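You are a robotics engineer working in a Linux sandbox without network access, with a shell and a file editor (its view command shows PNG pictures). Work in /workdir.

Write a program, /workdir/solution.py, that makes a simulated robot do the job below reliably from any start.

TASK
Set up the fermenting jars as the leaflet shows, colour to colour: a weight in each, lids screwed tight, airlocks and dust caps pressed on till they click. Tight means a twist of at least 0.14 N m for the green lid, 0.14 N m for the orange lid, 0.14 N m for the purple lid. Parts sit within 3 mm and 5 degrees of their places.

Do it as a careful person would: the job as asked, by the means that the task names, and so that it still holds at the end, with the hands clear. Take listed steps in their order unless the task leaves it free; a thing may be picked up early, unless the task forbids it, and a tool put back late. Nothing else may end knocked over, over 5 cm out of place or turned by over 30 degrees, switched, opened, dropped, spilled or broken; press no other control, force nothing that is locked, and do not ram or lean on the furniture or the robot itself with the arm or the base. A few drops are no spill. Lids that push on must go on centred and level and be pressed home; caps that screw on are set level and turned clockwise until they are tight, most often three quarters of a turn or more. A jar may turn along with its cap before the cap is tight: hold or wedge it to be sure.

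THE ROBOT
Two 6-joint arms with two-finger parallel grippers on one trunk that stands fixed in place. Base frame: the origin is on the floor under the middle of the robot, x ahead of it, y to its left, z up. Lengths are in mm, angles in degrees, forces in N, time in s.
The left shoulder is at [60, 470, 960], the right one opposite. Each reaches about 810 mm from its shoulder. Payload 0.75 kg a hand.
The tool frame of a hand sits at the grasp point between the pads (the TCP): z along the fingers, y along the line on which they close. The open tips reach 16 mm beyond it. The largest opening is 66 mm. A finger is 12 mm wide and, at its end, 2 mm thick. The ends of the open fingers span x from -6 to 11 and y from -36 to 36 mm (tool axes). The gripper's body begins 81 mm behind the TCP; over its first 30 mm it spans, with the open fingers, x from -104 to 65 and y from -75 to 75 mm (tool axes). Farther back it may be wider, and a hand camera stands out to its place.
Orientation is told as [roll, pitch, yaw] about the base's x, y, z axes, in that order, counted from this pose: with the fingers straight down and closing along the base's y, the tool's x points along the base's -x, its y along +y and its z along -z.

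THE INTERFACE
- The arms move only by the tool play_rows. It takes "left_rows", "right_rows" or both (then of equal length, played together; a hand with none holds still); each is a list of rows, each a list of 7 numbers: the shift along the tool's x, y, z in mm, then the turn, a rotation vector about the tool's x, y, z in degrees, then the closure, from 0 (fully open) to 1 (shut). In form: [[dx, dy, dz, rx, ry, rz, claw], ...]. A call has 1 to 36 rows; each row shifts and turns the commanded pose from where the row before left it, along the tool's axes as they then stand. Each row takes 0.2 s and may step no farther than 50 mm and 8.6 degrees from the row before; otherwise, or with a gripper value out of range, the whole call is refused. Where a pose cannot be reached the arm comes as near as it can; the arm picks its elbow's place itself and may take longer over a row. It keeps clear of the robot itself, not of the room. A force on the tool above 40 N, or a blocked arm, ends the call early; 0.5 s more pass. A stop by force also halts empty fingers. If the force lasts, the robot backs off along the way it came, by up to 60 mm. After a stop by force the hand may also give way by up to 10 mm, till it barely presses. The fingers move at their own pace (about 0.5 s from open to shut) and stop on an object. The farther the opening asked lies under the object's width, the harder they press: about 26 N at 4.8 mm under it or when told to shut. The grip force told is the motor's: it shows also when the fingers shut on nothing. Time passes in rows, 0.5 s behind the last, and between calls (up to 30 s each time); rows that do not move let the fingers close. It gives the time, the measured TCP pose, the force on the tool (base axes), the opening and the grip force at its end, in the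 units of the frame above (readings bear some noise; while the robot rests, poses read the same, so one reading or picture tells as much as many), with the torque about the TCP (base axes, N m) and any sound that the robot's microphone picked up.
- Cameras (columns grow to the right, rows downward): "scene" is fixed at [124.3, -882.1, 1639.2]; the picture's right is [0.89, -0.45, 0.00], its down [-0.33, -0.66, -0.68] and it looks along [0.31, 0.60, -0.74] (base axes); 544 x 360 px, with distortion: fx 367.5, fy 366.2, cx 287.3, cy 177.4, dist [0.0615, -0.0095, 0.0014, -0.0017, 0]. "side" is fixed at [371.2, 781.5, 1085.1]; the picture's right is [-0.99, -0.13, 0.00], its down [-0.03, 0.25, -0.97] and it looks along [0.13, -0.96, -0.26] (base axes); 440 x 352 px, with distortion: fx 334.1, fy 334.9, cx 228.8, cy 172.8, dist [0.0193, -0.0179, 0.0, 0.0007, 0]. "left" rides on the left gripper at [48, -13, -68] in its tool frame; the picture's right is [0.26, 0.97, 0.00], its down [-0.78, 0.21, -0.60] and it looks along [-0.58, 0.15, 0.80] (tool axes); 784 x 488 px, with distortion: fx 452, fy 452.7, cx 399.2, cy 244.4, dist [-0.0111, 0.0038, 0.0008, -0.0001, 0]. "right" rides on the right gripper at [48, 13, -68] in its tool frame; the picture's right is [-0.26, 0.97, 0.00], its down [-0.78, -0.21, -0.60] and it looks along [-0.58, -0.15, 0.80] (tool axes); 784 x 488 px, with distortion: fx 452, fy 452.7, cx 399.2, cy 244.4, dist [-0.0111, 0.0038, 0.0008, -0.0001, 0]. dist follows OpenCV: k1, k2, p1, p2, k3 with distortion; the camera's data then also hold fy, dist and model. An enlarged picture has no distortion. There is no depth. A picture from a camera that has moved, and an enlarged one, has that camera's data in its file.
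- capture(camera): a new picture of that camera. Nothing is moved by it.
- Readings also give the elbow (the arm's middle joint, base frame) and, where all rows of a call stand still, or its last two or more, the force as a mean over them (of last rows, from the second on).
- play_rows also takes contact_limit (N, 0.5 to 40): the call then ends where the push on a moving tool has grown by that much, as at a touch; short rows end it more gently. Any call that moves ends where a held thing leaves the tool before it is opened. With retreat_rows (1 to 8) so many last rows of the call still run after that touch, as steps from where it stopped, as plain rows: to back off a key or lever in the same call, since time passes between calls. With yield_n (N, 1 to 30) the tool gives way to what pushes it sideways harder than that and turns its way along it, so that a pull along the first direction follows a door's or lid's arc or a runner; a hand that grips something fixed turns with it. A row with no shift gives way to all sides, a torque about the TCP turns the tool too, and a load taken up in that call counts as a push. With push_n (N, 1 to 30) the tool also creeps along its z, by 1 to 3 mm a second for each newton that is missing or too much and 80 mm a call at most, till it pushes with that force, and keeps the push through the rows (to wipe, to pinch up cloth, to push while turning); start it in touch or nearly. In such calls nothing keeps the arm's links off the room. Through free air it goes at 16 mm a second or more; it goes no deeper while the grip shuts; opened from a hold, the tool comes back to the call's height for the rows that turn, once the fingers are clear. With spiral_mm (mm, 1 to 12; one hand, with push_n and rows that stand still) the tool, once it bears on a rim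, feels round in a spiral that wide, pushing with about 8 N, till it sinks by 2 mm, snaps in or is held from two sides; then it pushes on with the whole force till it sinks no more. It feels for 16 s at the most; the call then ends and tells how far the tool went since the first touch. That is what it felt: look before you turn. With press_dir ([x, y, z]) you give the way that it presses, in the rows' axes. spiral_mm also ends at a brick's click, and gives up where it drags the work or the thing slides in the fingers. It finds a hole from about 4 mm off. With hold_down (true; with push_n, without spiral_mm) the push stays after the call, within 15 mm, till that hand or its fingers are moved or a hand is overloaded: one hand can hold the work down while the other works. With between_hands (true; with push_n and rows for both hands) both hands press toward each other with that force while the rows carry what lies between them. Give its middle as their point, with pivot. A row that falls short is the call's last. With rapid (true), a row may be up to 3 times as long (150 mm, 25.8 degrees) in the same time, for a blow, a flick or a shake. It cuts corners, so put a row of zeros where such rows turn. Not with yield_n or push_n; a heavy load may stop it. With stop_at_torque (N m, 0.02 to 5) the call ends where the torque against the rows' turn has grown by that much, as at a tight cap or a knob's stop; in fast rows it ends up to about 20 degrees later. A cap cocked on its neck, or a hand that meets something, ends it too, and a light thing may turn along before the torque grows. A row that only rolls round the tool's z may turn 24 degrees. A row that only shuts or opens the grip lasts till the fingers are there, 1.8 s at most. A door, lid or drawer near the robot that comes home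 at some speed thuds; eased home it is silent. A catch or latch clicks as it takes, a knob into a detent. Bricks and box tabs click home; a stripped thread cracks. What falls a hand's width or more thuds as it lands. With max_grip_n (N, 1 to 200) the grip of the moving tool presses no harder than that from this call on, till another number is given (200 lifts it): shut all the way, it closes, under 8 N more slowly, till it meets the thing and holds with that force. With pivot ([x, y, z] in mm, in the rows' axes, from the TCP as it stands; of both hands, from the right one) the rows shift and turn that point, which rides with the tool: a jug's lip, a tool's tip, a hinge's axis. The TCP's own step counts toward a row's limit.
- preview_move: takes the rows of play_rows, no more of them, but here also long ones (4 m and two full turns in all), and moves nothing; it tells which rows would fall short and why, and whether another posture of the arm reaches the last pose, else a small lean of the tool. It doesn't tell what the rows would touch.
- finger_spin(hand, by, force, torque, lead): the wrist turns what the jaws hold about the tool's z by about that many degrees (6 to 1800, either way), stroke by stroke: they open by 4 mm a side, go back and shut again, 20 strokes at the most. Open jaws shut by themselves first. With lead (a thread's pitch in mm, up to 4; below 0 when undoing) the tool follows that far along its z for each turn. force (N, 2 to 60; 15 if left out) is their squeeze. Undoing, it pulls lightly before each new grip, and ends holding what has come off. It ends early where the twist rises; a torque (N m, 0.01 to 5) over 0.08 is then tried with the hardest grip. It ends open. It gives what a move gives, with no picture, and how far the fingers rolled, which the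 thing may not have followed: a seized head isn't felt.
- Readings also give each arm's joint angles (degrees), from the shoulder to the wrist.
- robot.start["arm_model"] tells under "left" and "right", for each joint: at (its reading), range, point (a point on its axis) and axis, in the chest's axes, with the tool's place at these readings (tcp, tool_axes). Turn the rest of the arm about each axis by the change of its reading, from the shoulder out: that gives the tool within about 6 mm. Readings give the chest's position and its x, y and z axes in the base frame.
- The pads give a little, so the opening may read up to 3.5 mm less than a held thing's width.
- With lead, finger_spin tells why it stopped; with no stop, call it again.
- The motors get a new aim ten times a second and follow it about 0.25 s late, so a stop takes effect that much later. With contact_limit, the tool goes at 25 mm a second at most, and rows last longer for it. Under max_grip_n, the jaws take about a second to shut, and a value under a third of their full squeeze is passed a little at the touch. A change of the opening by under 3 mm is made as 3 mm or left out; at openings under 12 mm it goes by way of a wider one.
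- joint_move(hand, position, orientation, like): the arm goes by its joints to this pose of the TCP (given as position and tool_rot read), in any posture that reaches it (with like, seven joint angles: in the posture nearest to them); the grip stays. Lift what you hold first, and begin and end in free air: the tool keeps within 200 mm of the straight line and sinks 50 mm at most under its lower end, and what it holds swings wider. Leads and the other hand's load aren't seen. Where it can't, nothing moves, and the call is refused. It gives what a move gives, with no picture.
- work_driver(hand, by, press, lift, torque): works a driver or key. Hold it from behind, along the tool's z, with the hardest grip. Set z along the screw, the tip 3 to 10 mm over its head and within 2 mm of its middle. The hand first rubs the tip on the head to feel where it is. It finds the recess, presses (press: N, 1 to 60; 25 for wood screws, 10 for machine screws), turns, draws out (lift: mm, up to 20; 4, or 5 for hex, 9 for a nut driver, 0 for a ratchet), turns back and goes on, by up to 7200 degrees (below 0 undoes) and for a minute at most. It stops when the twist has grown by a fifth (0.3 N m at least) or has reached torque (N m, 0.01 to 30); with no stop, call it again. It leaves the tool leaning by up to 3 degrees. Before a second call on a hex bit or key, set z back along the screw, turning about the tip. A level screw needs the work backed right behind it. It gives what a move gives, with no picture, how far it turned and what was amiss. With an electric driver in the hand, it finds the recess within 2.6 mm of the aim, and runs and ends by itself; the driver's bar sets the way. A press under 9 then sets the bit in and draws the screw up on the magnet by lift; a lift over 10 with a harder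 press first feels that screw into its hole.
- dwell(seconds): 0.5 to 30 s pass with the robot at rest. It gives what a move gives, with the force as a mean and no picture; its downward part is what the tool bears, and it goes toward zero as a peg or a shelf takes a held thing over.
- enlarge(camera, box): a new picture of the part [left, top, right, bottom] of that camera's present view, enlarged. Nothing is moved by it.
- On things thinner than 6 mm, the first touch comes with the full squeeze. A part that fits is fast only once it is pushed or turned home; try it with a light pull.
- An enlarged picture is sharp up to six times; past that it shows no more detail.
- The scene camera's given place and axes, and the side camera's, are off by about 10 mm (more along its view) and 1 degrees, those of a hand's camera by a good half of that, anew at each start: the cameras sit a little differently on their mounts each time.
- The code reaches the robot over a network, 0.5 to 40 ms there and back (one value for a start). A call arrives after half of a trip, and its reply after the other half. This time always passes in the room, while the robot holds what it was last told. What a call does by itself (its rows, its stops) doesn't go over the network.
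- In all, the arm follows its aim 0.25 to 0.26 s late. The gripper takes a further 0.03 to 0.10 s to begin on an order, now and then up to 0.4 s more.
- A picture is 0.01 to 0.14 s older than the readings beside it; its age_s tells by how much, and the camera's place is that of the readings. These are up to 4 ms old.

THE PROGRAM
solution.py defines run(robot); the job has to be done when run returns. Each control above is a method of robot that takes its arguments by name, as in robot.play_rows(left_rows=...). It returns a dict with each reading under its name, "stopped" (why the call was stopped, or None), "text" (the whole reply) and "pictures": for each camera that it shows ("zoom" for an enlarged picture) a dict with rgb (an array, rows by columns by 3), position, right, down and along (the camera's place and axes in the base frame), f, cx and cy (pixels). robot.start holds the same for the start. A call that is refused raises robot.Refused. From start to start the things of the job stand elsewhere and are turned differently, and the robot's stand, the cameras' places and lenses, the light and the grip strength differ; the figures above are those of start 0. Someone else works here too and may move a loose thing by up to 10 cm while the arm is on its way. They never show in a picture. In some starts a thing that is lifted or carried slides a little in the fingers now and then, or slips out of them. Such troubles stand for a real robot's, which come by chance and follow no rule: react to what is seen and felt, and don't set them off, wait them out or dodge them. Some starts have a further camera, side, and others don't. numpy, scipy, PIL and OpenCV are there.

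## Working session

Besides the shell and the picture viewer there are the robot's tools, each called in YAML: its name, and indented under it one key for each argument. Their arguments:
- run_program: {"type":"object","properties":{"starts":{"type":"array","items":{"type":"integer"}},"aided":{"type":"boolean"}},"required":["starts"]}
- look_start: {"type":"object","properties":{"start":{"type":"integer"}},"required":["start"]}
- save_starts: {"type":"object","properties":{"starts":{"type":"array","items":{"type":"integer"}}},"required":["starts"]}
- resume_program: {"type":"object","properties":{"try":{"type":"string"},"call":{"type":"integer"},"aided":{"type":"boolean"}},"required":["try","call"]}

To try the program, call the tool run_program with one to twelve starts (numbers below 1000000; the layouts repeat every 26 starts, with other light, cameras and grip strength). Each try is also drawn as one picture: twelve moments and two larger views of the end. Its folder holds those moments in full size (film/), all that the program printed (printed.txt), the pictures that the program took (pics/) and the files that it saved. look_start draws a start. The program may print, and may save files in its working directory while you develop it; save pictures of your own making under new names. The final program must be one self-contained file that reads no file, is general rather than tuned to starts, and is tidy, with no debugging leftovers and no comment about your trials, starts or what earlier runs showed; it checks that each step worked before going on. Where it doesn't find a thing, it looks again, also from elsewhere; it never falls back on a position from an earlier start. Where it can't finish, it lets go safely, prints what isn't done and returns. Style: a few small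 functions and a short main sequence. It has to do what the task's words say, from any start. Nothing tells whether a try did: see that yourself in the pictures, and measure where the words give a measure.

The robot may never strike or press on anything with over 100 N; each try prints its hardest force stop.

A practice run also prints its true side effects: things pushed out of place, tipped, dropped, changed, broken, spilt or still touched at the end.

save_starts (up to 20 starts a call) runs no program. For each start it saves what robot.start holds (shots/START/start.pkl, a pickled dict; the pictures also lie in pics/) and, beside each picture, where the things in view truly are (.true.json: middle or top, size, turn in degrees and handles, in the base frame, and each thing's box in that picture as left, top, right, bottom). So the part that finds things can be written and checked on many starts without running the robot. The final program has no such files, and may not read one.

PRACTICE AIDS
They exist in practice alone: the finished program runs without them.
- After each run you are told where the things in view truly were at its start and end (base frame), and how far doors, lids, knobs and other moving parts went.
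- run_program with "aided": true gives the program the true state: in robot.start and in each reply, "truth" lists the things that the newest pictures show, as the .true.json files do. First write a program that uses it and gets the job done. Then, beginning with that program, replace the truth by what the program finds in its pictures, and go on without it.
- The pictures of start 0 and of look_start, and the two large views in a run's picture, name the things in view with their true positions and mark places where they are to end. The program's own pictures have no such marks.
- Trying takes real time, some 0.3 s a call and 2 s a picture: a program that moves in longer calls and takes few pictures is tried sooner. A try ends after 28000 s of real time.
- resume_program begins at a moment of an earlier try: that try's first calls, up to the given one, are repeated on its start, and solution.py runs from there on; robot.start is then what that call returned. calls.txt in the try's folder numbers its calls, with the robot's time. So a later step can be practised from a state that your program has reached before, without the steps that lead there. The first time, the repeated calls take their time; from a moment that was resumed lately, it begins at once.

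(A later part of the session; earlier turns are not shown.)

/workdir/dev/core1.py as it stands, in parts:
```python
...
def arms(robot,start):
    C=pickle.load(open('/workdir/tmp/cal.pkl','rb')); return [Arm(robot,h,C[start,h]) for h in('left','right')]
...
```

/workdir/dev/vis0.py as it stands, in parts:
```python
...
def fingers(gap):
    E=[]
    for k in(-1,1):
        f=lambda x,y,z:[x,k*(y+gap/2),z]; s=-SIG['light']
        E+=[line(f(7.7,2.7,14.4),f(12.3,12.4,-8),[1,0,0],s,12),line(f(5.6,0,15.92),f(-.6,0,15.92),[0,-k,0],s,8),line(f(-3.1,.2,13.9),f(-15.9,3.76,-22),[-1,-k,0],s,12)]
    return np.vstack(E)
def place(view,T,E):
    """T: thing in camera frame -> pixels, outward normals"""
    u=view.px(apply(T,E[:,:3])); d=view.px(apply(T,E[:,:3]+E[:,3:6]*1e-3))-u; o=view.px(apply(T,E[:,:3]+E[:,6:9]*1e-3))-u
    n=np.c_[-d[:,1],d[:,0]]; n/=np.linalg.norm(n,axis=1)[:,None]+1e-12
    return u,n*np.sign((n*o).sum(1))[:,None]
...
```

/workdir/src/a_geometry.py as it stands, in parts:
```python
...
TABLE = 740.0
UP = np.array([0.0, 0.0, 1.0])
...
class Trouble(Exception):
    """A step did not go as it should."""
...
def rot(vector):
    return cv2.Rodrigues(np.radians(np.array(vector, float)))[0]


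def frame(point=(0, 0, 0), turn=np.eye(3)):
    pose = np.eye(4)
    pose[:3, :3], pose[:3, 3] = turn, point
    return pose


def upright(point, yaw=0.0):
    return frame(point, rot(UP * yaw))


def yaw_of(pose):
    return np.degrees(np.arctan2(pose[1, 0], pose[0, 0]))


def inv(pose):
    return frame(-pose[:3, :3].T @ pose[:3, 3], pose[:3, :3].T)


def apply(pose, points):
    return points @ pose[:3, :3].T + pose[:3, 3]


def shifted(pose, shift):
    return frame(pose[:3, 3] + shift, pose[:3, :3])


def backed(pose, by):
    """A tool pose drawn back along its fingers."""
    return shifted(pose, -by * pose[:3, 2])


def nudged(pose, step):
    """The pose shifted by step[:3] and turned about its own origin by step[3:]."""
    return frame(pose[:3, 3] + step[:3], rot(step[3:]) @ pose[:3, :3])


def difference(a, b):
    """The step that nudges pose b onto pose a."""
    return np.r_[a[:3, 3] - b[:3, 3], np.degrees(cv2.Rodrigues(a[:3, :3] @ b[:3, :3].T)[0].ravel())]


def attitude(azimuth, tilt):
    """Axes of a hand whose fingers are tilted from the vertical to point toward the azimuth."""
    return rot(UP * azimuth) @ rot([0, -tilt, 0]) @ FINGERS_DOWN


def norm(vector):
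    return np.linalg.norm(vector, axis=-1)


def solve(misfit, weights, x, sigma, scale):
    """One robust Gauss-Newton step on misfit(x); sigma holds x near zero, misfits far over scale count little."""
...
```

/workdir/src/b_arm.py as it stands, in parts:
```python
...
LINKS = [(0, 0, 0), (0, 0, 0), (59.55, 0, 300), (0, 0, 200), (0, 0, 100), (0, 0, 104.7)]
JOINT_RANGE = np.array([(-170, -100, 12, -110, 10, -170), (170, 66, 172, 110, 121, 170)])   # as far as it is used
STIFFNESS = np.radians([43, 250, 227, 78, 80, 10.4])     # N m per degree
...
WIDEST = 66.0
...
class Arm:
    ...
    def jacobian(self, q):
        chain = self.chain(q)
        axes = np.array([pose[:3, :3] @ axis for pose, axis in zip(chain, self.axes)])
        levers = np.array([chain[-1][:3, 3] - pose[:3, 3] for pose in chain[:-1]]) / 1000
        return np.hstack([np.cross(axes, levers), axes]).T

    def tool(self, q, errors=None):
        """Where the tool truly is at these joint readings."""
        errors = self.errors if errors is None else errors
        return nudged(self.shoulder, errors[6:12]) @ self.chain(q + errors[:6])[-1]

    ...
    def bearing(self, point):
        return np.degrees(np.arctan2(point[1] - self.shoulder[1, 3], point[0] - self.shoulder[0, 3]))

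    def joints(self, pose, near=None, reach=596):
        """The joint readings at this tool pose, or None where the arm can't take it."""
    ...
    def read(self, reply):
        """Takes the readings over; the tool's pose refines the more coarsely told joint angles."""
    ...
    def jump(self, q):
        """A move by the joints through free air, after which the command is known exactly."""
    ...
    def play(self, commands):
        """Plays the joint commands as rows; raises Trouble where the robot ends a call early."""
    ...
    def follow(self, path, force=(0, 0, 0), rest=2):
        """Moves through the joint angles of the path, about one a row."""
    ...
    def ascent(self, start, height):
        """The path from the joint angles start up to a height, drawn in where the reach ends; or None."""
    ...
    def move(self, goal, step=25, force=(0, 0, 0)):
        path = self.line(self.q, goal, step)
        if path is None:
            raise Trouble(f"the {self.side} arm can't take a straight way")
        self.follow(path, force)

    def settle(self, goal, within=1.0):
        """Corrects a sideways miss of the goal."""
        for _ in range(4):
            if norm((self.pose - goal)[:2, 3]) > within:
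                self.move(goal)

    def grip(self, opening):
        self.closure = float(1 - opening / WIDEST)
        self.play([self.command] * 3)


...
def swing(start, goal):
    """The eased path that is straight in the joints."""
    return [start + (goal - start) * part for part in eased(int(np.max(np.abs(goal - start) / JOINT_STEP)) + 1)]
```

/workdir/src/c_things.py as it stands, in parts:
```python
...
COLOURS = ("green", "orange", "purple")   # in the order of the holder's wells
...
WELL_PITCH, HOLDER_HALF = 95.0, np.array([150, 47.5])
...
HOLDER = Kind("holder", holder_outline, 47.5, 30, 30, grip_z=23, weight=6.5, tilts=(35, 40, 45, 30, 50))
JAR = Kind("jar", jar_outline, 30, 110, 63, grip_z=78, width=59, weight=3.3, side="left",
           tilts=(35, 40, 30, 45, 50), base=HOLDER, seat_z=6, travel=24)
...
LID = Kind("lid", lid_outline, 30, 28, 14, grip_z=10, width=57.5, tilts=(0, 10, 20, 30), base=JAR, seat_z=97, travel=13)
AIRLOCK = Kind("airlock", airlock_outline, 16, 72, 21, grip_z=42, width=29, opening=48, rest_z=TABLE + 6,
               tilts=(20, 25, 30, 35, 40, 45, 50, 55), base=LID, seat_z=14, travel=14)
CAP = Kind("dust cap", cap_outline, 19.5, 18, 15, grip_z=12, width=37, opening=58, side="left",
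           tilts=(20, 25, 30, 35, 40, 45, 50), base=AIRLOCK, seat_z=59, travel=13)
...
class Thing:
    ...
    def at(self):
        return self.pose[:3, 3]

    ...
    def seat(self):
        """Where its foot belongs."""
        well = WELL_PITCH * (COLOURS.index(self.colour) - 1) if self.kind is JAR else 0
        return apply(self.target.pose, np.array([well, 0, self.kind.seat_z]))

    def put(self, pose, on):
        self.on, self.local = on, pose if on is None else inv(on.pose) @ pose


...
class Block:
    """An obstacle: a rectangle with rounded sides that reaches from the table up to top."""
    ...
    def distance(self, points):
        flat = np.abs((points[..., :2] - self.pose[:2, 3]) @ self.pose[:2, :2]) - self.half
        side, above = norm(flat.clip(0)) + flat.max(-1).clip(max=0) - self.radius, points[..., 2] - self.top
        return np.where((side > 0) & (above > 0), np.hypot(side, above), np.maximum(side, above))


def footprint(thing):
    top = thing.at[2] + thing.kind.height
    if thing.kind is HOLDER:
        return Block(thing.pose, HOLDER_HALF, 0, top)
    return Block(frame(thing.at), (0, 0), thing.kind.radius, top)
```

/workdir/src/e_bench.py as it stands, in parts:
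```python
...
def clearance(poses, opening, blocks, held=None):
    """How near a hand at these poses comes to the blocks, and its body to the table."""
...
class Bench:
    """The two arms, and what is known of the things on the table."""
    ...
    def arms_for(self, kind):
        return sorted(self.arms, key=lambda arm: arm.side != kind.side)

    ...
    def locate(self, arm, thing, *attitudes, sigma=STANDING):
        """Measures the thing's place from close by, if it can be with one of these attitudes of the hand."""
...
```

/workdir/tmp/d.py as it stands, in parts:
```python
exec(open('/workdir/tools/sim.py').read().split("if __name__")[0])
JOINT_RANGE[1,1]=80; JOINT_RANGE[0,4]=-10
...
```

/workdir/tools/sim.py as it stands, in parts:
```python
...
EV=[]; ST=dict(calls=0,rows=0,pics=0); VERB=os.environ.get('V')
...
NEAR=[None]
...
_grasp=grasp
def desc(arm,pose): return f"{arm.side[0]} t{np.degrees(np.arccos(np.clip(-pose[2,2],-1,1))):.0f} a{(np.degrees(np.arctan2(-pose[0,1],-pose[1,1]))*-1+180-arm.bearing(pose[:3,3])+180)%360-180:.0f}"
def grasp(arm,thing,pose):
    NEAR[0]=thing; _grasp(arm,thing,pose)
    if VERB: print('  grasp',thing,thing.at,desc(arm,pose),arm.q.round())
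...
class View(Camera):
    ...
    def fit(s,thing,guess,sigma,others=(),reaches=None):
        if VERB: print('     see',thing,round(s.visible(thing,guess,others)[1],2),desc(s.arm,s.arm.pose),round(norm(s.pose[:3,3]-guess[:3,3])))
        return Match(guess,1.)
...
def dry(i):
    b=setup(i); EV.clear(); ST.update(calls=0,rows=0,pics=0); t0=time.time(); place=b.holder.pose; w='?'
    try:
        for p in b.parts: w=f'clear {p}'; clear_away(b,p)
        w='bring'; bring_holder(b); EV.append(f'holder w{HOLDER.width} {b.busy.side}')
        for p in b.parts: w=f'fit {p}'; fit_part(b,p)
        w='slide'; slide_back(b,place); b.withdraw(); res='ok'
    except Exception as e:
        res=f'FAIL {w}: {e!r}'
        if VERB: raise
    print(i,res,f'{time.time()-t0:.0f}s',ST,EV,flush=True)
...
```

View /workdir/tmp/s.png

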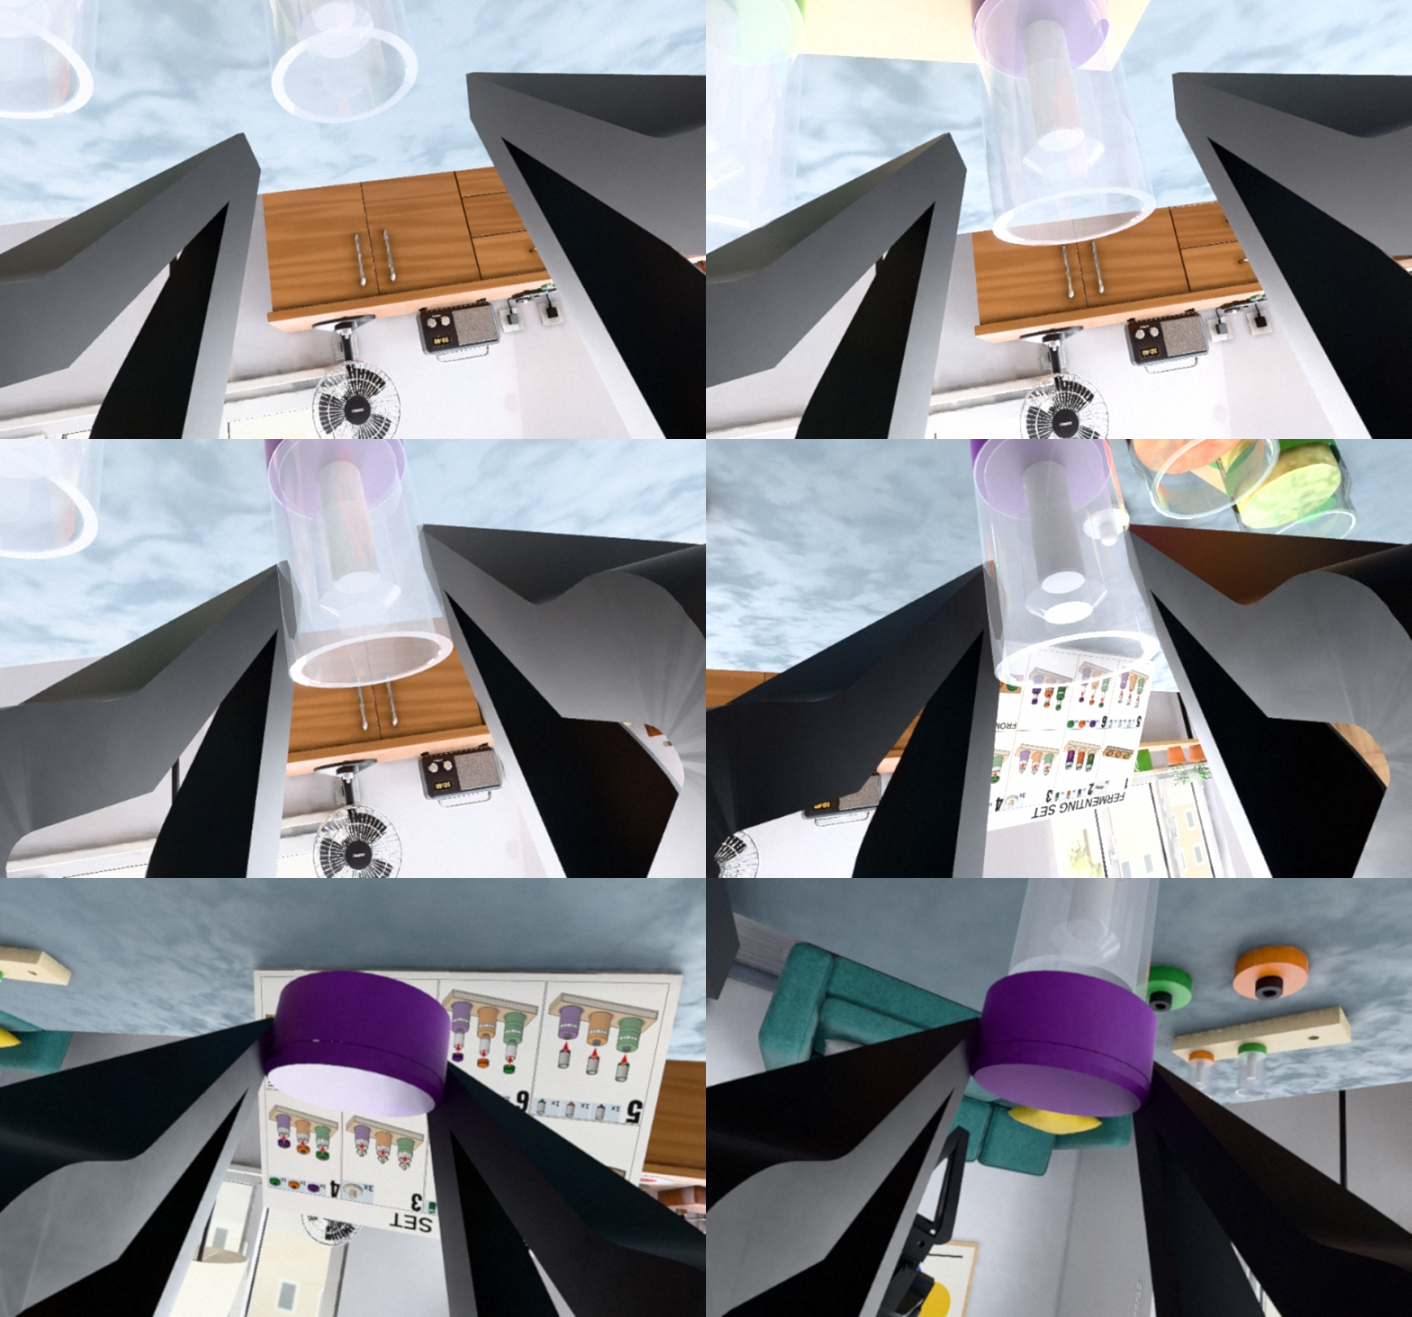

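```bash
cd /workdir && python3 - <<'EOF'
p='src/b_arm.py'; s=open(p).read()
s=s.replace("(170, 66, 172, 110, 121, 170)","(170, 70, 172, 110, 121, 170)").replace("-110, 10, -170","-110, 9, -170")
s=s.replace('''    def settle(self''','''    def rise(self, by):
        self.follow(self.ascent(self.q, self.pose[2, 3] + by) or [self.q])

    def settle(self''')
open(p,'w').write(s)
p='src/a_geometry.py'; s=open(p).read()
s=s.replace('''def backed(pose, by):''','''def raised(pose, by):
    return shifted(pose, UP * by)


def backed(pose, by):''')
open(p,'w').write(s)
p='src/c_things.py'; s=open(p).read()
s=s.replace("tilts=(20, 25, 30, 35, 40, 45, 50, 55), base=LID","tilts=(20, 25, 30, 35, 40, 45, 50, 54, 57, 60), base=LID")
open(p,'w').write(s)
EOF
cat > src/f_steps.py <<'EOF'


# ---------------------------------------------------------------- planning

WORK_PLACE = upright([368, -80, TABLE], -90)   # of the holder: both arms reach all its wells there
PAD = np.array([0, 0, 10.0])                   # the middle of the pads in the tool frame
ANY_TILT = (0, 15, 30, 40)
AMPLE = 11                                     # spare room beyond which more is no better
HOLDER_HOLDS = [((0, -39.3, 0), 180, 16), ((47.5, 0, 0), 90, 33), ((-47.5, 0, 0), 90, 33)]   # place, azimuth, width


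@dataclass
class Way:
    """How a thing gets somewhere: the arm, its poses for taking it and for setting it, and a score."""
    arm: Arm
    take: np.ndarray
    put: np.ndarray
    score: float = 0.0


def hand_on(kind, foot, azimuth, tilt):
    """The tool pose for holding a thing; an airlock that is barely in reach is held higher up."""
    axes, height = attitude(azimuth, tilt), kind.grip_z + (kind is AIRLOCK) * max(0, tilt - 40)
    return frame(foot + UP * height - axes @ PAD, axes)


def spare_room(arm, pose, opening, blocks):
    """What a hand that comes down to this pose has to spare, to the blocks and to a straight wrist."""
    q = arm.joints(pose)
    if q is None or arm.joints(raised(pose, 45), reach=599) is None:
        return -np.inf
    return min(clearance([pose], opening, blocks) - 5, q[4] - 11, AMPLE)


def best_hold(arm, kind, foot, tilt, blocks):
    """The score and the pose of the roomiest hold on a thing that stands at foot."""
    best = (-np.inf, None)
    for turn in sorted(range(-60, 61, 10) if tilt > 15 else range(-160, 161, 20), key=abs):
        if AMPLE - abs(turn) / 30 > best[0]:
            pose = hand_on(kind, foot, arm.bearing(foot) + turn, tilt)
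            room = spare_room(arm, pose, kind.opening, blocks)
            if room > 0 and room - abs(turn) / 30 > best[0]:
                best = (room - abs(turn) / 30, pose)
    return best


def plan(bench, kind, start, goal, tilts, blocks):
    """The best way to bring a thing from start to goal, or None."""
    for arm in bench.arms_for(kind):
        best = Way(arm, None, None, -np.inf)
        for rank, tilt in enumerate(tilts):
            if AMPLE - rank > best.score:
                (first, take), (second, put) = (best_hold(arm, kind, foot, tilt, blocks) for foot in (start, goal))
                best = max(best, Way(arm, take, put, min(first, second) - rank), key=lambda way: way.score)
        if best.take is not None:
            return best
    return None


def plan_fitting(bench, part):
    return plan(bench, part.kind, part.at, part.seat, part.kind.tilts, bench.blocks(part, part.target))


def usable(bench, part, foot):
    """Whether a part at foot leaves the work place free and can be taken in its turn, with the jars standing there."""
    kind = part.kind
    holder = Block(WORK_PLACE, HOLDER_HALF, 0, TABLE + HOLDER.height)
    jars = Block(WORK_PLACE, (WELL_PITCH, 0), JAR.radius, max(kind.home_z + kind.height, JAR.home_z + JAR.height))
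    blocks = bench.fixtures + [holder, jars] + [footprint(other) for other in bench.parts if other.kind.home_z > kind.home_z]
    return holder.distance(foot) > kind.radius + 12 and any(
        best_hold(arm, kind, foot, tilt, blocks)[0] > 3 and best_hold(arm, kind, part.seat_at(WORK_PLACE), tilt, [])[0] > 3
        for arm in bench.arms_for(kind) for tilt in kind.tilts)


def plan_parking(bench, part):
    """A way to the nearest free spot from which the part can be fitted, or None."""
    spots = np.array([(x, y, TABLE) for x, y in product(range(300, 621, 20), range(-510, 331, 20))])
    blocks = bench.blocks(part)
    spots = spots[np.min([block.distance(spots) for block in blocks], 0) > part.kind.radius + 25]
    ways = (plan(bench, part.kind, part.at, spot, ANY_TILT, blocks)
            for spot in sorted(spots, key=lambda spot: norm(spot - part.at)) if usable(bench, part, spot))
    return next(filter(None, islice(ways, 20)), None)


def plan_bringing(bench, holder):
    """A way to carry the holder by the wood around its middle well."""
    for (point, azimuth, width), arm, tilt in product(HOLDER_HOLDS, bench.arms_for(HOLDER), HOLDER.tilts):
        hold = hand_on(HOLDER, np.array(point), azimuth, tilt)
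        ends = [place @ hold for place in (holder.pose, WORK_PLACE)]
        if all(spare_room(arm, pose, width + 18, bench.blocks(holder)) > 3 for pose in ends):
            HOLDER.width, HOLDER.opening = width, width + 18
            return Way(arm, *ends)
    return None


# ---------------------------------------------------------------- handling

IN_HAND = np.array([4, 0.5, 5, 1, 6, 1e-3])
SEATED = np.array([5, 5, 3, 1, 1, 1e-3])
TIGHT = 0.28   # N m as read: the twist asked for, the wrist's friction and a margin


def gripped(arm):
    return abs(arm.gap - arm.held.kind.width) < 4.5


def check_grip(arm):
    if not gripped(arm):
        raise Trouble(f"the {arm.held} isn't in the fingers")


def grasp(bench, arm, thing, pose, roll=None):
    """Comes down on a thing and closes the fingers on it."""
    over = raised(pose, thing.kind.height - thing.kind.grip_z + 18)
    bench.go(arm, arm.joints(over, roll, reach=603))
    if thing.kind.opening < WIDEST:
        arm.grip(thing.kind.opening)
    arm.settle(over, within=1.5)
    arm.move(pose, step=8)
    arm.settle(pose, within=2)
    arm.grip(0)
    arm.held, arm.took, thing.origin = thing, pose, replace(thing)
    check_grip(arm)
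    across = arm.pose[:3, 1]
    centred = upright(thing.at + across * (across @ (arm.pose[:3, 3] - thing.at)), np.degrees(np.arctan2(-across[0], across[1])))
    thing.put(thing.pose if thing.kind is HOLDER else centred, arm)


def take(bench, thing, planner):
    """Looks where the thing is now, takes it in the way that the planner gives, and lifts it."""
    for _ in range(4):
        way, before = planner(bench, thing), thing.pose
        if way is None:
            raise Trouble(f"there is no way to take the {thing}")
        bench.locate(way.arm, thing, way.take[:3, :3])
        if norm(difference(thing.pose, before)) < 4:
            pose = thing.pose @ inv(before) @ way.take
            grasp(bench, way.arm, thing, pose)
            way.arm.load = thing.kind.weight
            way.arm.move(raised(pose, 40), step=8)
            check_grip(way.arm)
            return way
    raise Trouble(f"the {thing} isn't seen at one place")


def holding(arm, pose, foot):
    """The tool pose, turned about as the given one, at which the held thing stands upright at foot."""
    axes = rot(np.degrees(np.cross((pose @ arm.held.local)[:3, 2], UP))) @ pose[:3, :3]
    return frame(foot - axes @ arm.held.local[:3, 3], axes)


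def measure_held(arm):
    """Corrects from a picture how the thing lies in the fingers."""
    check_grip(arm)
    match = View(arm).fit(arm.held, arm.held.pose, IN_HAND, reaches=(12, 8, 5, 3, 2))
    if match.quality > GOOD:
        arm.held.put(match.pose, arm)


def lower(bench, arm, pose, foot, travel):
    """Lowers the held thing into its seat at foot, feeling round if it catches; gives the tool pose for the seat."""
    thing = arm.held
    bench.go(arm, arm.joints(raised(pose, travel + 15), reach=603))
    for _ in range(3):
        measure_held(arm)
        pose = holding(arm, pose, foot)
        arm.move(raised(pose, travel + 5), step=6)
        arm.settle(raised(pose, travel + 5))
        arm.move(pose, step=4)
        arm.load = 0
        arm.move(pose, force=-2 * UP)
        for angle in range(0, 720, 60):
            if thing.at[2] - foot[2] < max(travel - 4, 4):
                return pose
            arm.move(shifted(raised(pose, travel - 4), rot(UP * angle)[0] * (2 + angle / 240)), force=-2 * UP)
        arm.load = thing.kind.weight
        arm.move(raised(pose, travel + 15), step=8)
    raise Trouble(f"the {thing} doesn't go in")


def press(arm, pose):
    """Presses the held part, harder and harder, till it clicks."""
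    for force in (6, 11, 16, 22, 28):
        if "snap" not in arm.heard:
            arm.move(raised(pose, max(0, arm.pose[2, 3] - pose[2, 3] - 3)), force=-force * UP)
    if "snap" not in arm.heard:
        raise Trouble(f"the {arm.held} didn't click")


def release(arm, on):
    """Takes the push off, lets the held thing go where it stands and lifts the hand clear."""
    thing, arm.load = arm.held, 0
    arm.follow([arm.q])
    arm.grip(thing.kind.opening)
    arm.held = None
    thing.put(upright(thing.at, yaw_of(thing.pose)), on)
    arm.rise(thing.kind.height - thing.kind.grip_z + 25)
    if thing.kind.opening < WIDEST:
        arm.grip(WIDEST)


def screw(bench, lid):
    """Turns the lid clockwise, stroke by stroke, till it is tight; pressing it down keeps the jar from turning."""
    arm = bench.arms[1]
    unwound = lambda foot: np.r_[arm.joints(hand_on(LID, foot, 0, 0), reach=603)[:5], -165]
    for _ in range(4):
        grasp(bench, arm, lid, arm.tool(unwound(lid.at)), unwound(lid.at))
        q, twists = unwound(lid.seat), [0]
        arm.follow([q], force=-20 * UP)
        while q[5] < 160 and min(twists[-2:]) < TIGHT:
            q = q + [0, 0, 0, 0, 0, 30]
            arm.follow([q], force=-20 * UP)
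            twists.append(arm.twist)
        release(arm, lid.target)
        if min(twists[-2:]) >= TIGHT:
            return
    raise Trouble(f"the {lid} doesn't get tight")


def shove(arm, start, goal):
    """Pushes along a straight way in short strokes, making up for the arm's give with more force."""
    way, force = difference(goal, start), np.zeros(3)
    for part in np.linspace(0, 1, int(norm(way[:3]) / 12) + 2):
        pose = nudged(start, way * part)
        arm.move(pose, force=force)
        levers = arm.jacobian(arm.q)[:2]
        force[:2] += 0.6 * np.linalg.solve(levers / STIFFNESS @ levers.T, (pose - arm.pose)[:2, 3] / 1000)
        force *= 25 / max(norm(force), 25)
    arm.follow([arm.q])


# ---------------------------------------------------------------- the steps of the job

def park(bench, part):
    way = take(bench, part, plan_parking)
    lower(bench, way.arm, way.put, np.r_[apply(way.put, PAD)[:2], TABLE], 0)
    release(way.arm, None)


def clear_work_place(bench):
    for part in bench.parts:
        if norm(part.at - WORK_PLACE[:3, 3]) < 320 and not usable(bench, part, part.at):
            park(bench, part)


def bring_holder(bench):
    holder = bench.holder
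    arm = take(bench, holder, plan_bringing).arm
    start, end = (raised(place, 50) for place in (holder.origin.pose, WORK_PLACE))
    detours = [nudged(start, difference(end, start) * part - [0, aside, 0, 0, 0, 0])
               for aside in range(0, 121, 20) for part in (0.5, 0.3, 0.15)]
    routes = [[place @ inv(holder.local) for place in (start, via, end)] for via in detours]
    swept = lambda route: [nudged(a, difference(b, a) * part) for a, b in zip(route, route[1:]) for part in np.linspace(0, 1, 9)]
    room = lambda route: min(clearance(swept(route), arm.gap, bench.blocks(holder), holder), 15)
    for pose in max(routes, key=room):
        arm.move(pose, step=12)
        check_grip(arm)
    arm.move(WORK_PLACE @ inv(holder.local), step=6)
    release(arm, None)
    bench.locate(arm, holder)


def set_in_place(bench, part):
    if plan_fitting(bench, part) is None:
        park(bench, part)
    way = plan_fitting(bench, part)
    bench.locate(way.arm, part.target, way.put[:3, :3])
    way = take(bench, part, plan_fitting)
    way.arm.heard = ""
    pose = lower(bench, way.arm, way.put, part.seat, part.kind.travel)
    if part.kind in (AIRLOCK, CAP):
        press(way.arm, pose)
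    release(way.arm, part.target)


def fit_one(bench, kind):
    """Fits the next part of this kind that can be got at, and checks that it is seated."""
    left = [part for part in bench.parts if part.kind is kind and not part.done]
    part = next((part for part in left if part.on or plan_fitting(bench, part)), left[0])
    if not part.on:
        set_in_place(bench, part)
    if kind is LID:
        screw(bench, part)
    bench.locate(bench.busy, part, bench.busy.pose[:3, :3], sigma=SEATED)
    if norm(part.at - part.seat) > 3:
        raise Trouble(f"the {part} isn't seated")
    part.done = True


def slide_back(bench, place):
    """Pushes the holder back to its place with the tips of the open fingers."""
    arm, holder = bench.arms[1], bench.holder
    hands = [frame([0, -HOLDER_HALF[1] - 13, 29], attitude(90, tilt)) for tilt in (45, 50)]
    for _ in range(6):
        bench.locate(arm, holder)
        rest = difference(place, holder.pose)
        if rest[0] < 15:
            break
        stage = rest * min(1, 90 / rest[0])
        start, goal, hand = next((holder.pose @ hand, goal, hand) for turn in (1, 0.5, 0, -1) for hand in hands
                                 for goal in [nudged(holder.pose, stage * (1, 1, 0, 0, 0, turn)) @ hand]
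                                 if arm.joints(goal) is not None)
        before = shifted(start, -8 * holder.pose[:3, 1])
        bench.go(arm, arm.joints(raised(before, 30), reach=603))
        arm.move(before, step=8)
        shove(arm, start, goal)
        holder.put(upright(np.r_[(arm.pose @ inv(hand))[:2, 3], TABLE], yaw_of(goal @ inv(hand))), None)
        arm.move(backed(arm.pose, 25), step=12)
    if norm(rest[:2]) > 40 or abs(rest[5]) > 25:
        raise Trouble("the holder is not back in its place")


def recover(bench):
    """Gets the working arm clear and in step again, and puts back what it still holds."""
    arm = bench.busy
    thing, arm.load = arm.held, 0
    if thing and (thing.origin.on or not gripped(arm)):
        arm.held = None
        arm.grip(thing.kind.opening)
        fallen = upright([*thing.at[:2], thing.kind.rest_z], yaw_of(thing.pose))
        thing.put(thing.origin.pose if thing.origin.on else fallen, thing.origin.on)
    arm.rise(60)
    arm.jump(arm.q)
    if arm.held:
        lower(bench, arm, arm.took, thing.origin.at, 15)
        release(arm, None)
    arm.grip(WIDEST)


def attempt(bench, step, *arguments):
    """Does a step, starting it afresh a few times if it goes wrong."""
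    for tries_left in (3, 2, 1, 0):
        try:
            return step(bench, *arguments)
        except Trouble as trouble:
            print(f"{step.__name__}: {trouble}")
            recover(bench)
            if not tries_left:
                raise
EOF
python3 - <<'EOF'
p='/workdir/src/c_things.py'; s=open(p).read()
s=s.replace('''    def put(self''','''    def seat_at(self, place):
        """Where its foot would belong with the holder at this place."""
        if self.kind is JAR:
            return apply(place, np.array([WELL_PITCH * (COLOURS.index(self.colour) - 1), 0, JAR.seat_z]))
        return self.target.seat_at(place) + UP * self.kind.seat_z

    def put(self''')
s=s.replace('''        well = WELL_PITCH * (COLOURS.index(self.colour) - 1) if self.kind is JAR else 0
        return apply(self.target.pose, np.array([well, 0, self.kind.seat_z]))
''','''        return self.seat_at(self.target.pose) if self.kind is JAR else self.target.at + UP * self.kind.seat_z
''')
open(p,'w').write(s)
p='/workdir/tools/sim.py'; s=open(p).read()
s=s.replace("def grasp(arm,thing,pose):\n    NEAR[0]=thing; _grasp(arm,thing,pose)","def grasp(bench,arm,thing,pose,roll=None):\n    NEAR[0]=thing; _grasp(bench,arm,thing,pose,roll)\n    if arm.side!=thing.kind.side: EV.append(f'{thing} by {arm.side}')")
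s=s.replace("for p in b.parts: w=f'clear {p}'; clear_away(b,p)","w='clear'; clear_work_place(b)").replace("w=f'fit {p}'; fit_part(b,p)","w=f'fit {p}'; fit_one(b,p.kind)")
open(p,'w').write(s)
EOF
cat > tools/simall.sh <<'EOF'
cd /workdir; (python3 tools/sim.py $(seq 0 12) > tmp/a.txt 2>&1 &  python3 tools/sim.py $(seq 13 25) > tmp/b.txt 2>&1; wait); cat tmp/a.txt tmp/b.txt
EOF
bash tools/simall.sh
```

```text
0 ok 18s {'calls': 379, 'rows': 2860, 'pics': 72} ['park ww 42', 'park pd 21', 'park od 100', 'holder w16 right']
1 FAIL fit weight for the green jar: Trouble('the left arm finds no free way') 3s {'calls': 114, 'rows': 792, 'pics': 24} ['park ww 21', 'park ww 20', 'park ww 34', 'park pl 28', 'holder w16 right']
2 ok 15s {'calls': 361, 'rows': 2730, 'pics': 70} ['park pd 69', 'park od 48', 'holder w16 right']
3 ok 16s {'calls': 378, 'rows': 2798, 'pics': 72} ['park ww 24', 'park ww 32', 'park od 54', 'holder w16 right']
4 ok 15s {'calls': 377, 'rows': 2716, 'pics': 72} ['park ww 125', 'park pl 36', 'park od 67', 'holder w16 right']
5 ok 16s {'calls': 361, 'rows': 2686, 'pics': 70} ['park ww 36', 'park od 108', 'holder w16 right']
6 ok 15s {'calls': 378, 'rows': 2893, 'pics': 72} ['park pl 42', 'park pd 38', 'park od 115', 'holder w33 right']
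7 ok 15s {'calls': 374, 'rows': 2889, 'pics': 72} ['park ww 17', 'park ww 40', 'park od 120', 'holder w16 right']
8 FAIL fit weight for the orange jar: Trouble('the right arm finds no free way') 4s {'calls': 105, 'rows': 849, 'pics': 24} ['park pl 36', 'park od 176', 'holder w16 right']
9 FAIL fit weight for the green jar: Trouble('the left arm finds no free way') 3s {'calls': 72, 'rows': 629, 'pics': 18} ['park pl 60', 'holder w16 right']
10 FAIL fit weight for the orange jar: Trouble('the right arm finds no free way') 3s {'calls': 91, 'rows': 778, 'pics': 22} ['park ww 44', 'holder w16 right', 'weight for the green jar by left']
11 ok 15s {'calls': 380, 'rows': 2806, 'pics': 72} ['park ww 93', 'park pd 55', 'park od 90', 'holder w16 right']
12 ok 12s {'calls': 332, 'rows': 2565, 'pics': 66} ['holder w16 right', 'weight for the green jar by left']
13 ok 16s {'calls': 377, 'rows': 2706, 'pics': 72} ['park ww 30', 'park pl 37', 'park od 86', 'holder w16 right']
14 FAIL fit weight for the green jar: Trouble('the left arm finds no free way') 3s {'calls': 86, 'rows': 695, 'pics': 20} ['park ww 25', 'park pl 72', 'holder w33 right']
15 ok 17s {'calls': 377, 'rows': 2916, 'pics': 72} ['park ww 40', 'park od 57', 'park gd 36', 'holder w16 right']
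16 ok 18s {'calls': 393, 'rows': 2950, 'pics': 74} ['park ww 21', 'park ww 17', 'park pd 72', 'park od 24', 'holder w33 right']
17 ok 15s {'calls': 380, 'rows': 2807, 'pics': 72} ['park ww 17', 'park pd 25', 'park gd 16', 'holder w16 right']
18 FAIL fit weight for the green jar: Trouble('the left arm finds no free way') 4s {'calls': 100, 'rows': 773, 'pics': 22} ['park ww 15', 'park ww 42', 'park pl 77', 'holder w16 right']
19 ok 16s {'calls': 361, 'rows': 2762, 'pics': 70} ['park ww 85', 'park od 32', 'holder w16 right']
20 FAIL fit weight for the green jar: Trouble('the left arm finds no free way') 4s {'calls': 100, 'rows': 773, 'pics': 22} ['park ww 38', 'park ww 17', 'park pl 96', 'holder w16 right']
21 ok 14s {'calls': 362, 'rows': 2661, 'pics': 70} ['park pd 50', 'park od 133', 'holder w16 right']
22 ok 15s {'calls': 380, 'rows': 2814, 'pics': 72} ['park ww 12', 'park pd 12', 'park od 127', 'holder w16 right']
23 ok 14s {'calls': 361, 'rows': 2713, 'pics': 70} ['park ww 66', 'park pl 66', 'holder w16 right']
24 ok 15s {'calls': 382, 'rows': 2755, 'pics': 73} ['park ww 21', 'park ww 31', 'park pd 118', 'park od 28', 'holder w16 right']
25 ok 14s {'calls': 405, 'rows': 2871, 'pics': 76} ['park ww 19', 'park ww 20', 'park ww 30', 'park od 32', 'park gd 18', 'holder w16 right']
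```

```bash
cd /workdir && V=1 python3 tools/sim.py 9 2>&1 | tail -24 | grep -v "^ *[~^]*$"; V=1 python3 tools/sim.py 8 2>&1 | tail -20| grep -v "^ *[~^]*$"
```

```text
     see holder 0.58 l t35 a-23 373
     see green jar 0.74 l t35 a22 200
  grasp green jar [661. 334. 740.] l t35 a20 [ 17.  42.  78. -28.  30.  46.]
     see green jar 0.72 l t35 a-20 143
    release [368.  15. 746.] l t35 a-20 [ 51.  31.  98.  39.  23. -58.]
     see green jar 0.95 l t35 a-22 200
     see green jar 0.8 l t0 a0 217
     see weight for the green jar 1.0 l t0 a0 218
Traceback (most recent call last):
  File "/workdir/tools/sim.py", line 54, in <module>
    for i in (map(int,sys.argv[1:]) if sys.argv[1:] else range(26)): dry(i)
  File "/workdir/tools/sim.py", line 47, in dry
    for p in b.parts: w=f'fit {p}'; fit_one(b,p.kind)
  File "solution", line 1181, in fit_one
  File "solution", line 1168, in set_in_place
  File "solution", line 1038, in take
  File "/workdir/tools/sim.py", line 20, in grasp
    NEAR[0]=thing; _grasp(bench,arm,thing,pose,roll)
  File "solution", line 1015, in grasp
  File "solution", line 840, in go
Trouble: the left arm finds no free way
    release [368.01  15.   828.  ] r t0 a0 [58. 53. 43. -0. 83.  0.]
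     see weight for the green jar 1.0 r t0 a0 163
     see orange jar 1.0 r t0 a0 217
     see weight for the orange jar 1.0 r t0 a0 163
Traceback (most recent call last):
  File "/workdir/tools/sim.py", line 54, in <module>
    for i in (map(int,sys.argv[1:]) if sys.argv[1:] else range(26)): dry(i)
  File "/workdir/tools/sim.py", line 47, in dry
    for p in b.parts: w=f'fit {p}'; fit_one(b,p.kind)
  File "solution", line 1181, in fit_one
  File "solution", line 1168, in set_in_place
  File "solution", line 1038, in take
  File "/workdir/tools/sim.py", line 20, in grasp
    NEAR[0]=thing; _grasp(bench,arm,thing,pose,roll)
  File "solution", line 1015, in grasp
  File "solution", line 840, in go
Trouble: the right arm finds no free way
```

```bash
cd /workdir && python3 - <<'EOF'
p='src/f_steps.py'; s=open(p).read()
s=s.replace('''    bench.go(arm, arm.joints(over, roll, reach=603))
    if thing.kind.opening < WIDEST:
        arm.grip(thing.kind.opening)
''','''    arm.grip(thing.kind.opening)
    bench.go(arm, arm.joints(over, roll, reach=603))
''')
s=s.replace('''    if thing.kind.opening < WIDEST:
        arm.grip(WIDEST)
''','''    arm.grip(WIDEST)
''')
open(p,'w').write(s)
p='src/b_arm.py'; s=open(p).read()
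s=s.replace('''        self.closure = float(1 - opening / WIDEST)
        self.play([self.command] * 3)''','''        if self.closure != 1 - opening / WIDEST:
            self.closure = 1 - opening / WIDEST
            self.play([self.command] * 3)''')
open(p,'w').write(s)
EOF
bash tools/simall.sh | cut -c1-200
```

```text
0 ok 12s {'calls': 397, 'rows': 2859, 'pics': 72} ['park ww 42', 'park pd 21', 'park od 100', 'holder w16 right']
1 FAIL fit weight for the green jar: Trouble('the left arm finds no free way') 2s {'calls': 123, 'rows': 792, 'pics': 24} ['park ww 21', 'park ww 20', 'park ww 34', 'park pl 28', 'holder w16 right']
2 ok 10s {'calls': 379, 'rows': 2730, 'pics': 70} ['park pd 69', 'park od 48', 'holder w16 right']
3 ok 11s {'calls': 396, 'rows': 2792, 'pics': 72} ['park ww 24', 'park ww 32', 'park od 54', 'holder w16 right']
4 ok 10s {'calls': 397, 'rows': 2714, 'pics': 72} ['park ww 125', 'park pl 36', 'park od 67', 'holder w16 right']
5 ok 10s {'calls': 379, 'rows': 2682, 'pics': 70} ['park ww 36', 'park od 108', 'holder w16 right']
6 ok 11s {'calls': 398, 'rows': 2895, 'pics': 72} ['park pl 42', 'park pd 38', 'park od 115', 'holder w33 right']
7 ok 16s {'calls': 392, 'rows': 2890, 'pics': 72} ['park ww 17', 'park ww 40', 'park od 120', 'holder w16 right']
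8 FAIL fit weight for the orange jar: Trouble('the right arm finds no free way') 4s {'calls': 114, 'rows': 849, 'pics': 24} ['park pl 36', 'park od 176', 'holder w16 right']
9 FAIL fit weight for the green jar: Trouble('the left arm finds no free way') 3s {'calls': 81, 'rows': 629, 'pics': 18} ['park pl 60', 'holder w16 right']
10 FAIL fit weight for the orange jar: Trouble('the right arm finds no free way') 3s {'calls': 98, 'rows': 778, 'pics': 22} ['park ww 44', 'holder w16 right', 'weight for the green jar by left']
11 ok 20s {'calls': 398, 'rows': 2806, 'pics': 72} ['park ww 93', 'park pd 55', 'park od 90', 'holder w16 right']
12 ok 13s {'calls': 350, 'rows': 2567, 'pics': 66} ['holder w16 right', 'weight for the green jar by left']
13 ok 15s {'calls': 397, 'rows': 2706, 'pics': 72} ['park ww 30', 'park pl 37', 'park od 86', 'holder w16 right']
14 FAIL fit weight for the green jar: Trouble('the left arm finds no free way') 2s {'calls': 95, 'rows': 695, 'pics': 20} ['park ww 25', 'park pl 72', 'holder w33 right']
15 ok 11s {'calls': 395, 'rows': 2924, 'pics': 72} ['park ww 40', 'park od 57', 'park gd 36', 'holder w16 right']
16 ok 12s {'calls': 411, 'rows': 2950, 'pics': 74} ['park ww 21', 'park ww 17', 'park pd 72', 'park od 24', 'holder w33 right']
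17 ok 9s {'calls': 398, 'rows': 2809, 'pics': 72} ['park ww 17', 'park pd 25', 'park gd 16', 'holder w16 right']
18 FAIL fit weight for the green jar: Trouble('the left arm finds no free way') 2s {'calls': 109, 'rows': 773, 'pics': 22} ['park ww 15', 'park ww 42', 'park pl 77', 'holder w16 right']
19 ok 10s {'calls': 379, 'rows': 2762, 'pics': 70} ['park ww 85', 'park od 32', 'holder w16 right']
20 FAIL fit weight for the green jar: Trouble('the left arm finds no free way') 2s {'calls': 109, 'rows': 773, 'pics': 22} ['park ww 38', 'park ww 17', 'park pl 96', 'holder w16 right']
21 ok 13s {'calls': 380, 'rows': 2654, 'pics': 70} ['park pd 50', 'park od 133', 'holder w16 right']
22 ok 18s {'calls': 398, 'rows': 2822, 'pics': 72} ['park ww 12', 'park pd 12', 'park od 127', 'holder w16 right']
23 ok 16s {'calls': 381, 'rows': 2716, 'pics': 70} ['park ww 66', 'park pl 66', 'holder w16 right']
24 ok 17s {'calls': 400, 'rows': 2755, 'pics': 73} ['park ww 21', 'park ww 31', 'park pd 118', 'park od 28', 'holder w16 right']
25 ok 15s {'calls': 423, 'rows': 2871, 'pics': 76} ['park ww 19', 'park ww 20', 'park ww 30', 'park od 32', 'park gd 18', 'holder w16 right']
```

```bash
cd /workdir && cat > tmp/d.py <<'EOF'
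exec(open('/workdir/tools/sim.py').read().split("if __name__")[0])
_go=Bench.go
def go(self,arm,goal):
    try: _go(self,arm,goal)
    except Trouble:
        print(arm.q.round(),goal.round(),arm.gap,arm.tool(goal)[:3,3]); blocks=self.blocks(arm.held)+[TABLE_TOP]
        print('goal clear',[round(clearance([arm.tool(goal)],arm.gap,[b])) for b in blocks])
        for height in np.arange(780,1000,25):
            up,down=arm.ascent(arm.q,height),arm.ascent(goal,height)
            print(height,bool(up),bool(down),up and down and [round(clearance(map(arm.tool,p),arm.gap,blocks)) for p in(swing(up[-1],down[-1]),up,down)])
        raise
Bench.go=go
dry(9); dry(8)
EOF
python3 tmp/d.py
```

```text
[47. 47. 51. -0. 82.  0.] [47. 60. 43. -0. 77.  0.] 23 [454.  42. 794.]
goal clear [25, 25, 25, 25, 25, 25, -7, 12, 25, 25, 25, 25, 25, 25, 25, 25, 25, 25, 25, 25]
780 True True [-7, 25, -7]
805 True True [4, 25, -7]
830 True True [21, 25, -7]
855 True True [25, 25, -7]
880 True True [25, 25, -7]
905 True True [25, 25, -7]
930 True True [25, 25, -7]
955 True True [25, 25, -7]
980 True True [25, 25, -7]
9 FAIL fit weight for the green jar: Trouble('the left arm finds no free way') 3s {'calls': 81, 'rows': 629, 'pics': 18} ['park pl 60', 'holder w16 right']
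[42. 46. 64.  0. 70. -0.] [42. 49. 65.  0. 66. -0.] 23 [ 461. -110.  794.]
goal clear [25, 25, 25, 25, 15, 0, 25, 25, 12, 25, 25, 25, 25, 25, 25, 25, 25, 25, 25, 25]
780 True True [0, 24, 0]
805 True True [4, 24, 0]
830 True True [25, 24, 0]
855 True True [25, 24, 0]
880 True True [25, 24, 0]
905 True True [25, 24, 0]
930 True True [25, 24, 0]
955 True True [25, 24, 0]
980 True True [25, 24, 0]
8 FAIL fit weight for the orange jar: Trouble('the right arm finds no free way') 4s {'calls': 114, 'rows': 849, 'pics': 24} ['park pl 36', 'park od 176', 'holder w16 right']
```

```bash
cd /workdir && python3 - <<'EOF'
p='src/f_steps.py'; s=open(p).read()
s=s.replace('''def plan(bench, kind, start, goal, tilts, blocks):
    """The best way to bring a thing from start to goal, or None."""
    for arm in bench.arms_for(kind):
''','''def plan(bench, part, goal, tilts, onto=None):
    """The best way to bring the part's foot to the goal, or None."""
    ends = (part.at, bench.blocks(part)), (goal, bench.blocks(part, onto))
    for arm in bench.arms_for(part.kind):
''')
s=s.replace("(best_hold(arm, kind, foot, tilt, blocks) for foot in (start, goal))","(best_hold(arm, part.kind, foot, tilt, blocks) for foot, blocks in ends)")
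s=s.replace("plan(bench, part.kind, part.at, part.seat, part.kind.tilts, bench.blocks(part, part.target))","plan(bench, part, part.seat, part.kind.tilts, part.target)")
s=s.replace('''    blocks = bench.blocks(part)
    spots = spots[np.min([block.distance(spots) for block in blocks], 0) > part.kind.radius + 25]
    ways = (plan(bench, part.kind, part.at, spot, ANY_TILT, blocks)
''','''    spots = spots[np.min([block.distance(spots) for block in bench.blocks(part)], 0) > part.kind.radius + 25]
    ways = (plan(bench, part, spot, ANY_TILT)
''')
open(p,'w').write(s)
EOF
bash tools/simall.sh | cut -c1-200 | sed "s/'calls'.*'pics'//"
```

```text
0 ok 18s {: 72} ['park ww 42', 'park pd 21', 'park od 100', 'holder w16 right']
1 ok 12s {: 74} ['park ww 21', 'park ww 20', 'park ww 34', 'park pl 28', 'holder w16 right', 'weight for the green jar by left']
2 ok 10s {: 70} ['park pd 69', 'park od 48', 'holder w16 right']
3 ok 12s {: 72} ['park ww 24', 'park ww 32', 'park od 54', 'holder w16 right']
4 ok 10s {: 72} ['park ww 125', 'park pl 36', 'park od 67', 'holder w16 right']
5 ok 10s {: 70} ['park ww 36', 'park od 108', 'holder w16 right']
6 ok 14s {: 72} ['park pl 42', 'park pd 38', 'park od 115', 'holder w33 right']
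7 ok 17s {: 72} ['park ww 17', 'park ww 40', 'park od 120', 'holder w16 right']
8 ok 15s {: 70} ['park pl 36', 'park od 176', 'holder w16 right']
9 ok 17s {: 68} ['park pl 60', 'holder w16 right', 'weight for the green jar by left']
10 ok 14s {: 68} ['park ww 44', 'holder w16 right', 'weight for the green jar by left']
11 ok 17s {: 72} ['park ww 93', 'park pd 55', 'park od 90', 'holder w16 right']
12 ok 13s {: 66} ['holder w16 right', 'weight for the green jar by left']
13 ok 16s {: 72} ['park ww 30', 'park pl 37', 'park od 86', 'holder w16 right']
14 ok 15s {: 70} ['park ww 25', 'park pl 72', 'holder w33 right', 'weight for the green jar by left']
15 ok 12s {: 72} ['park ww 40', 'park od 57', 'park gd 36', 'holder w16 right']
16 ok 14s {: 74} ['park ww 21', 'park ww 17', 'park pd 72', 'park od 24', 'holder w33 right']
17 ok 11s {: 72} ['park ww 17', 'park pd 25', 'park gd 16', 'holder w16 right']
18 ok 10s {: 72} ['park ww 15', 'park ww 42', 'park pl 77', 'holder w16 right', 'weight for the green jar by left']
19 ok 15s {: 70} ['park ww 85', 'park od 32', 'holder w16 right']
20 ok 15s {: 72} ['park ww 38', 'park ww 17', 'park pl 96', 'holder w16 right', 'weight for the green jar by left']
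21 ok 16s {: 70} ['park pd 50', 'park od 133', 'holder w16 right']
22 ok 16s {: 72} ['park ww 12', 'park pd 12', 'park od 127', 'holder w16 right']
23 ok 16s {: 70} ['park ww 66', 'park pl 66', 'holder w16 right']
24 ok 16s {: 73} ['park ww 21', 'park ww 31', 'park pd 118', 'park od 28', 'holder w16 right']
25 ok 15s {: 76} ['park ww 19', 'park ww 20', 'park ww 30', 'park od 32', 'park gd 18', 'holder w16 right']
```

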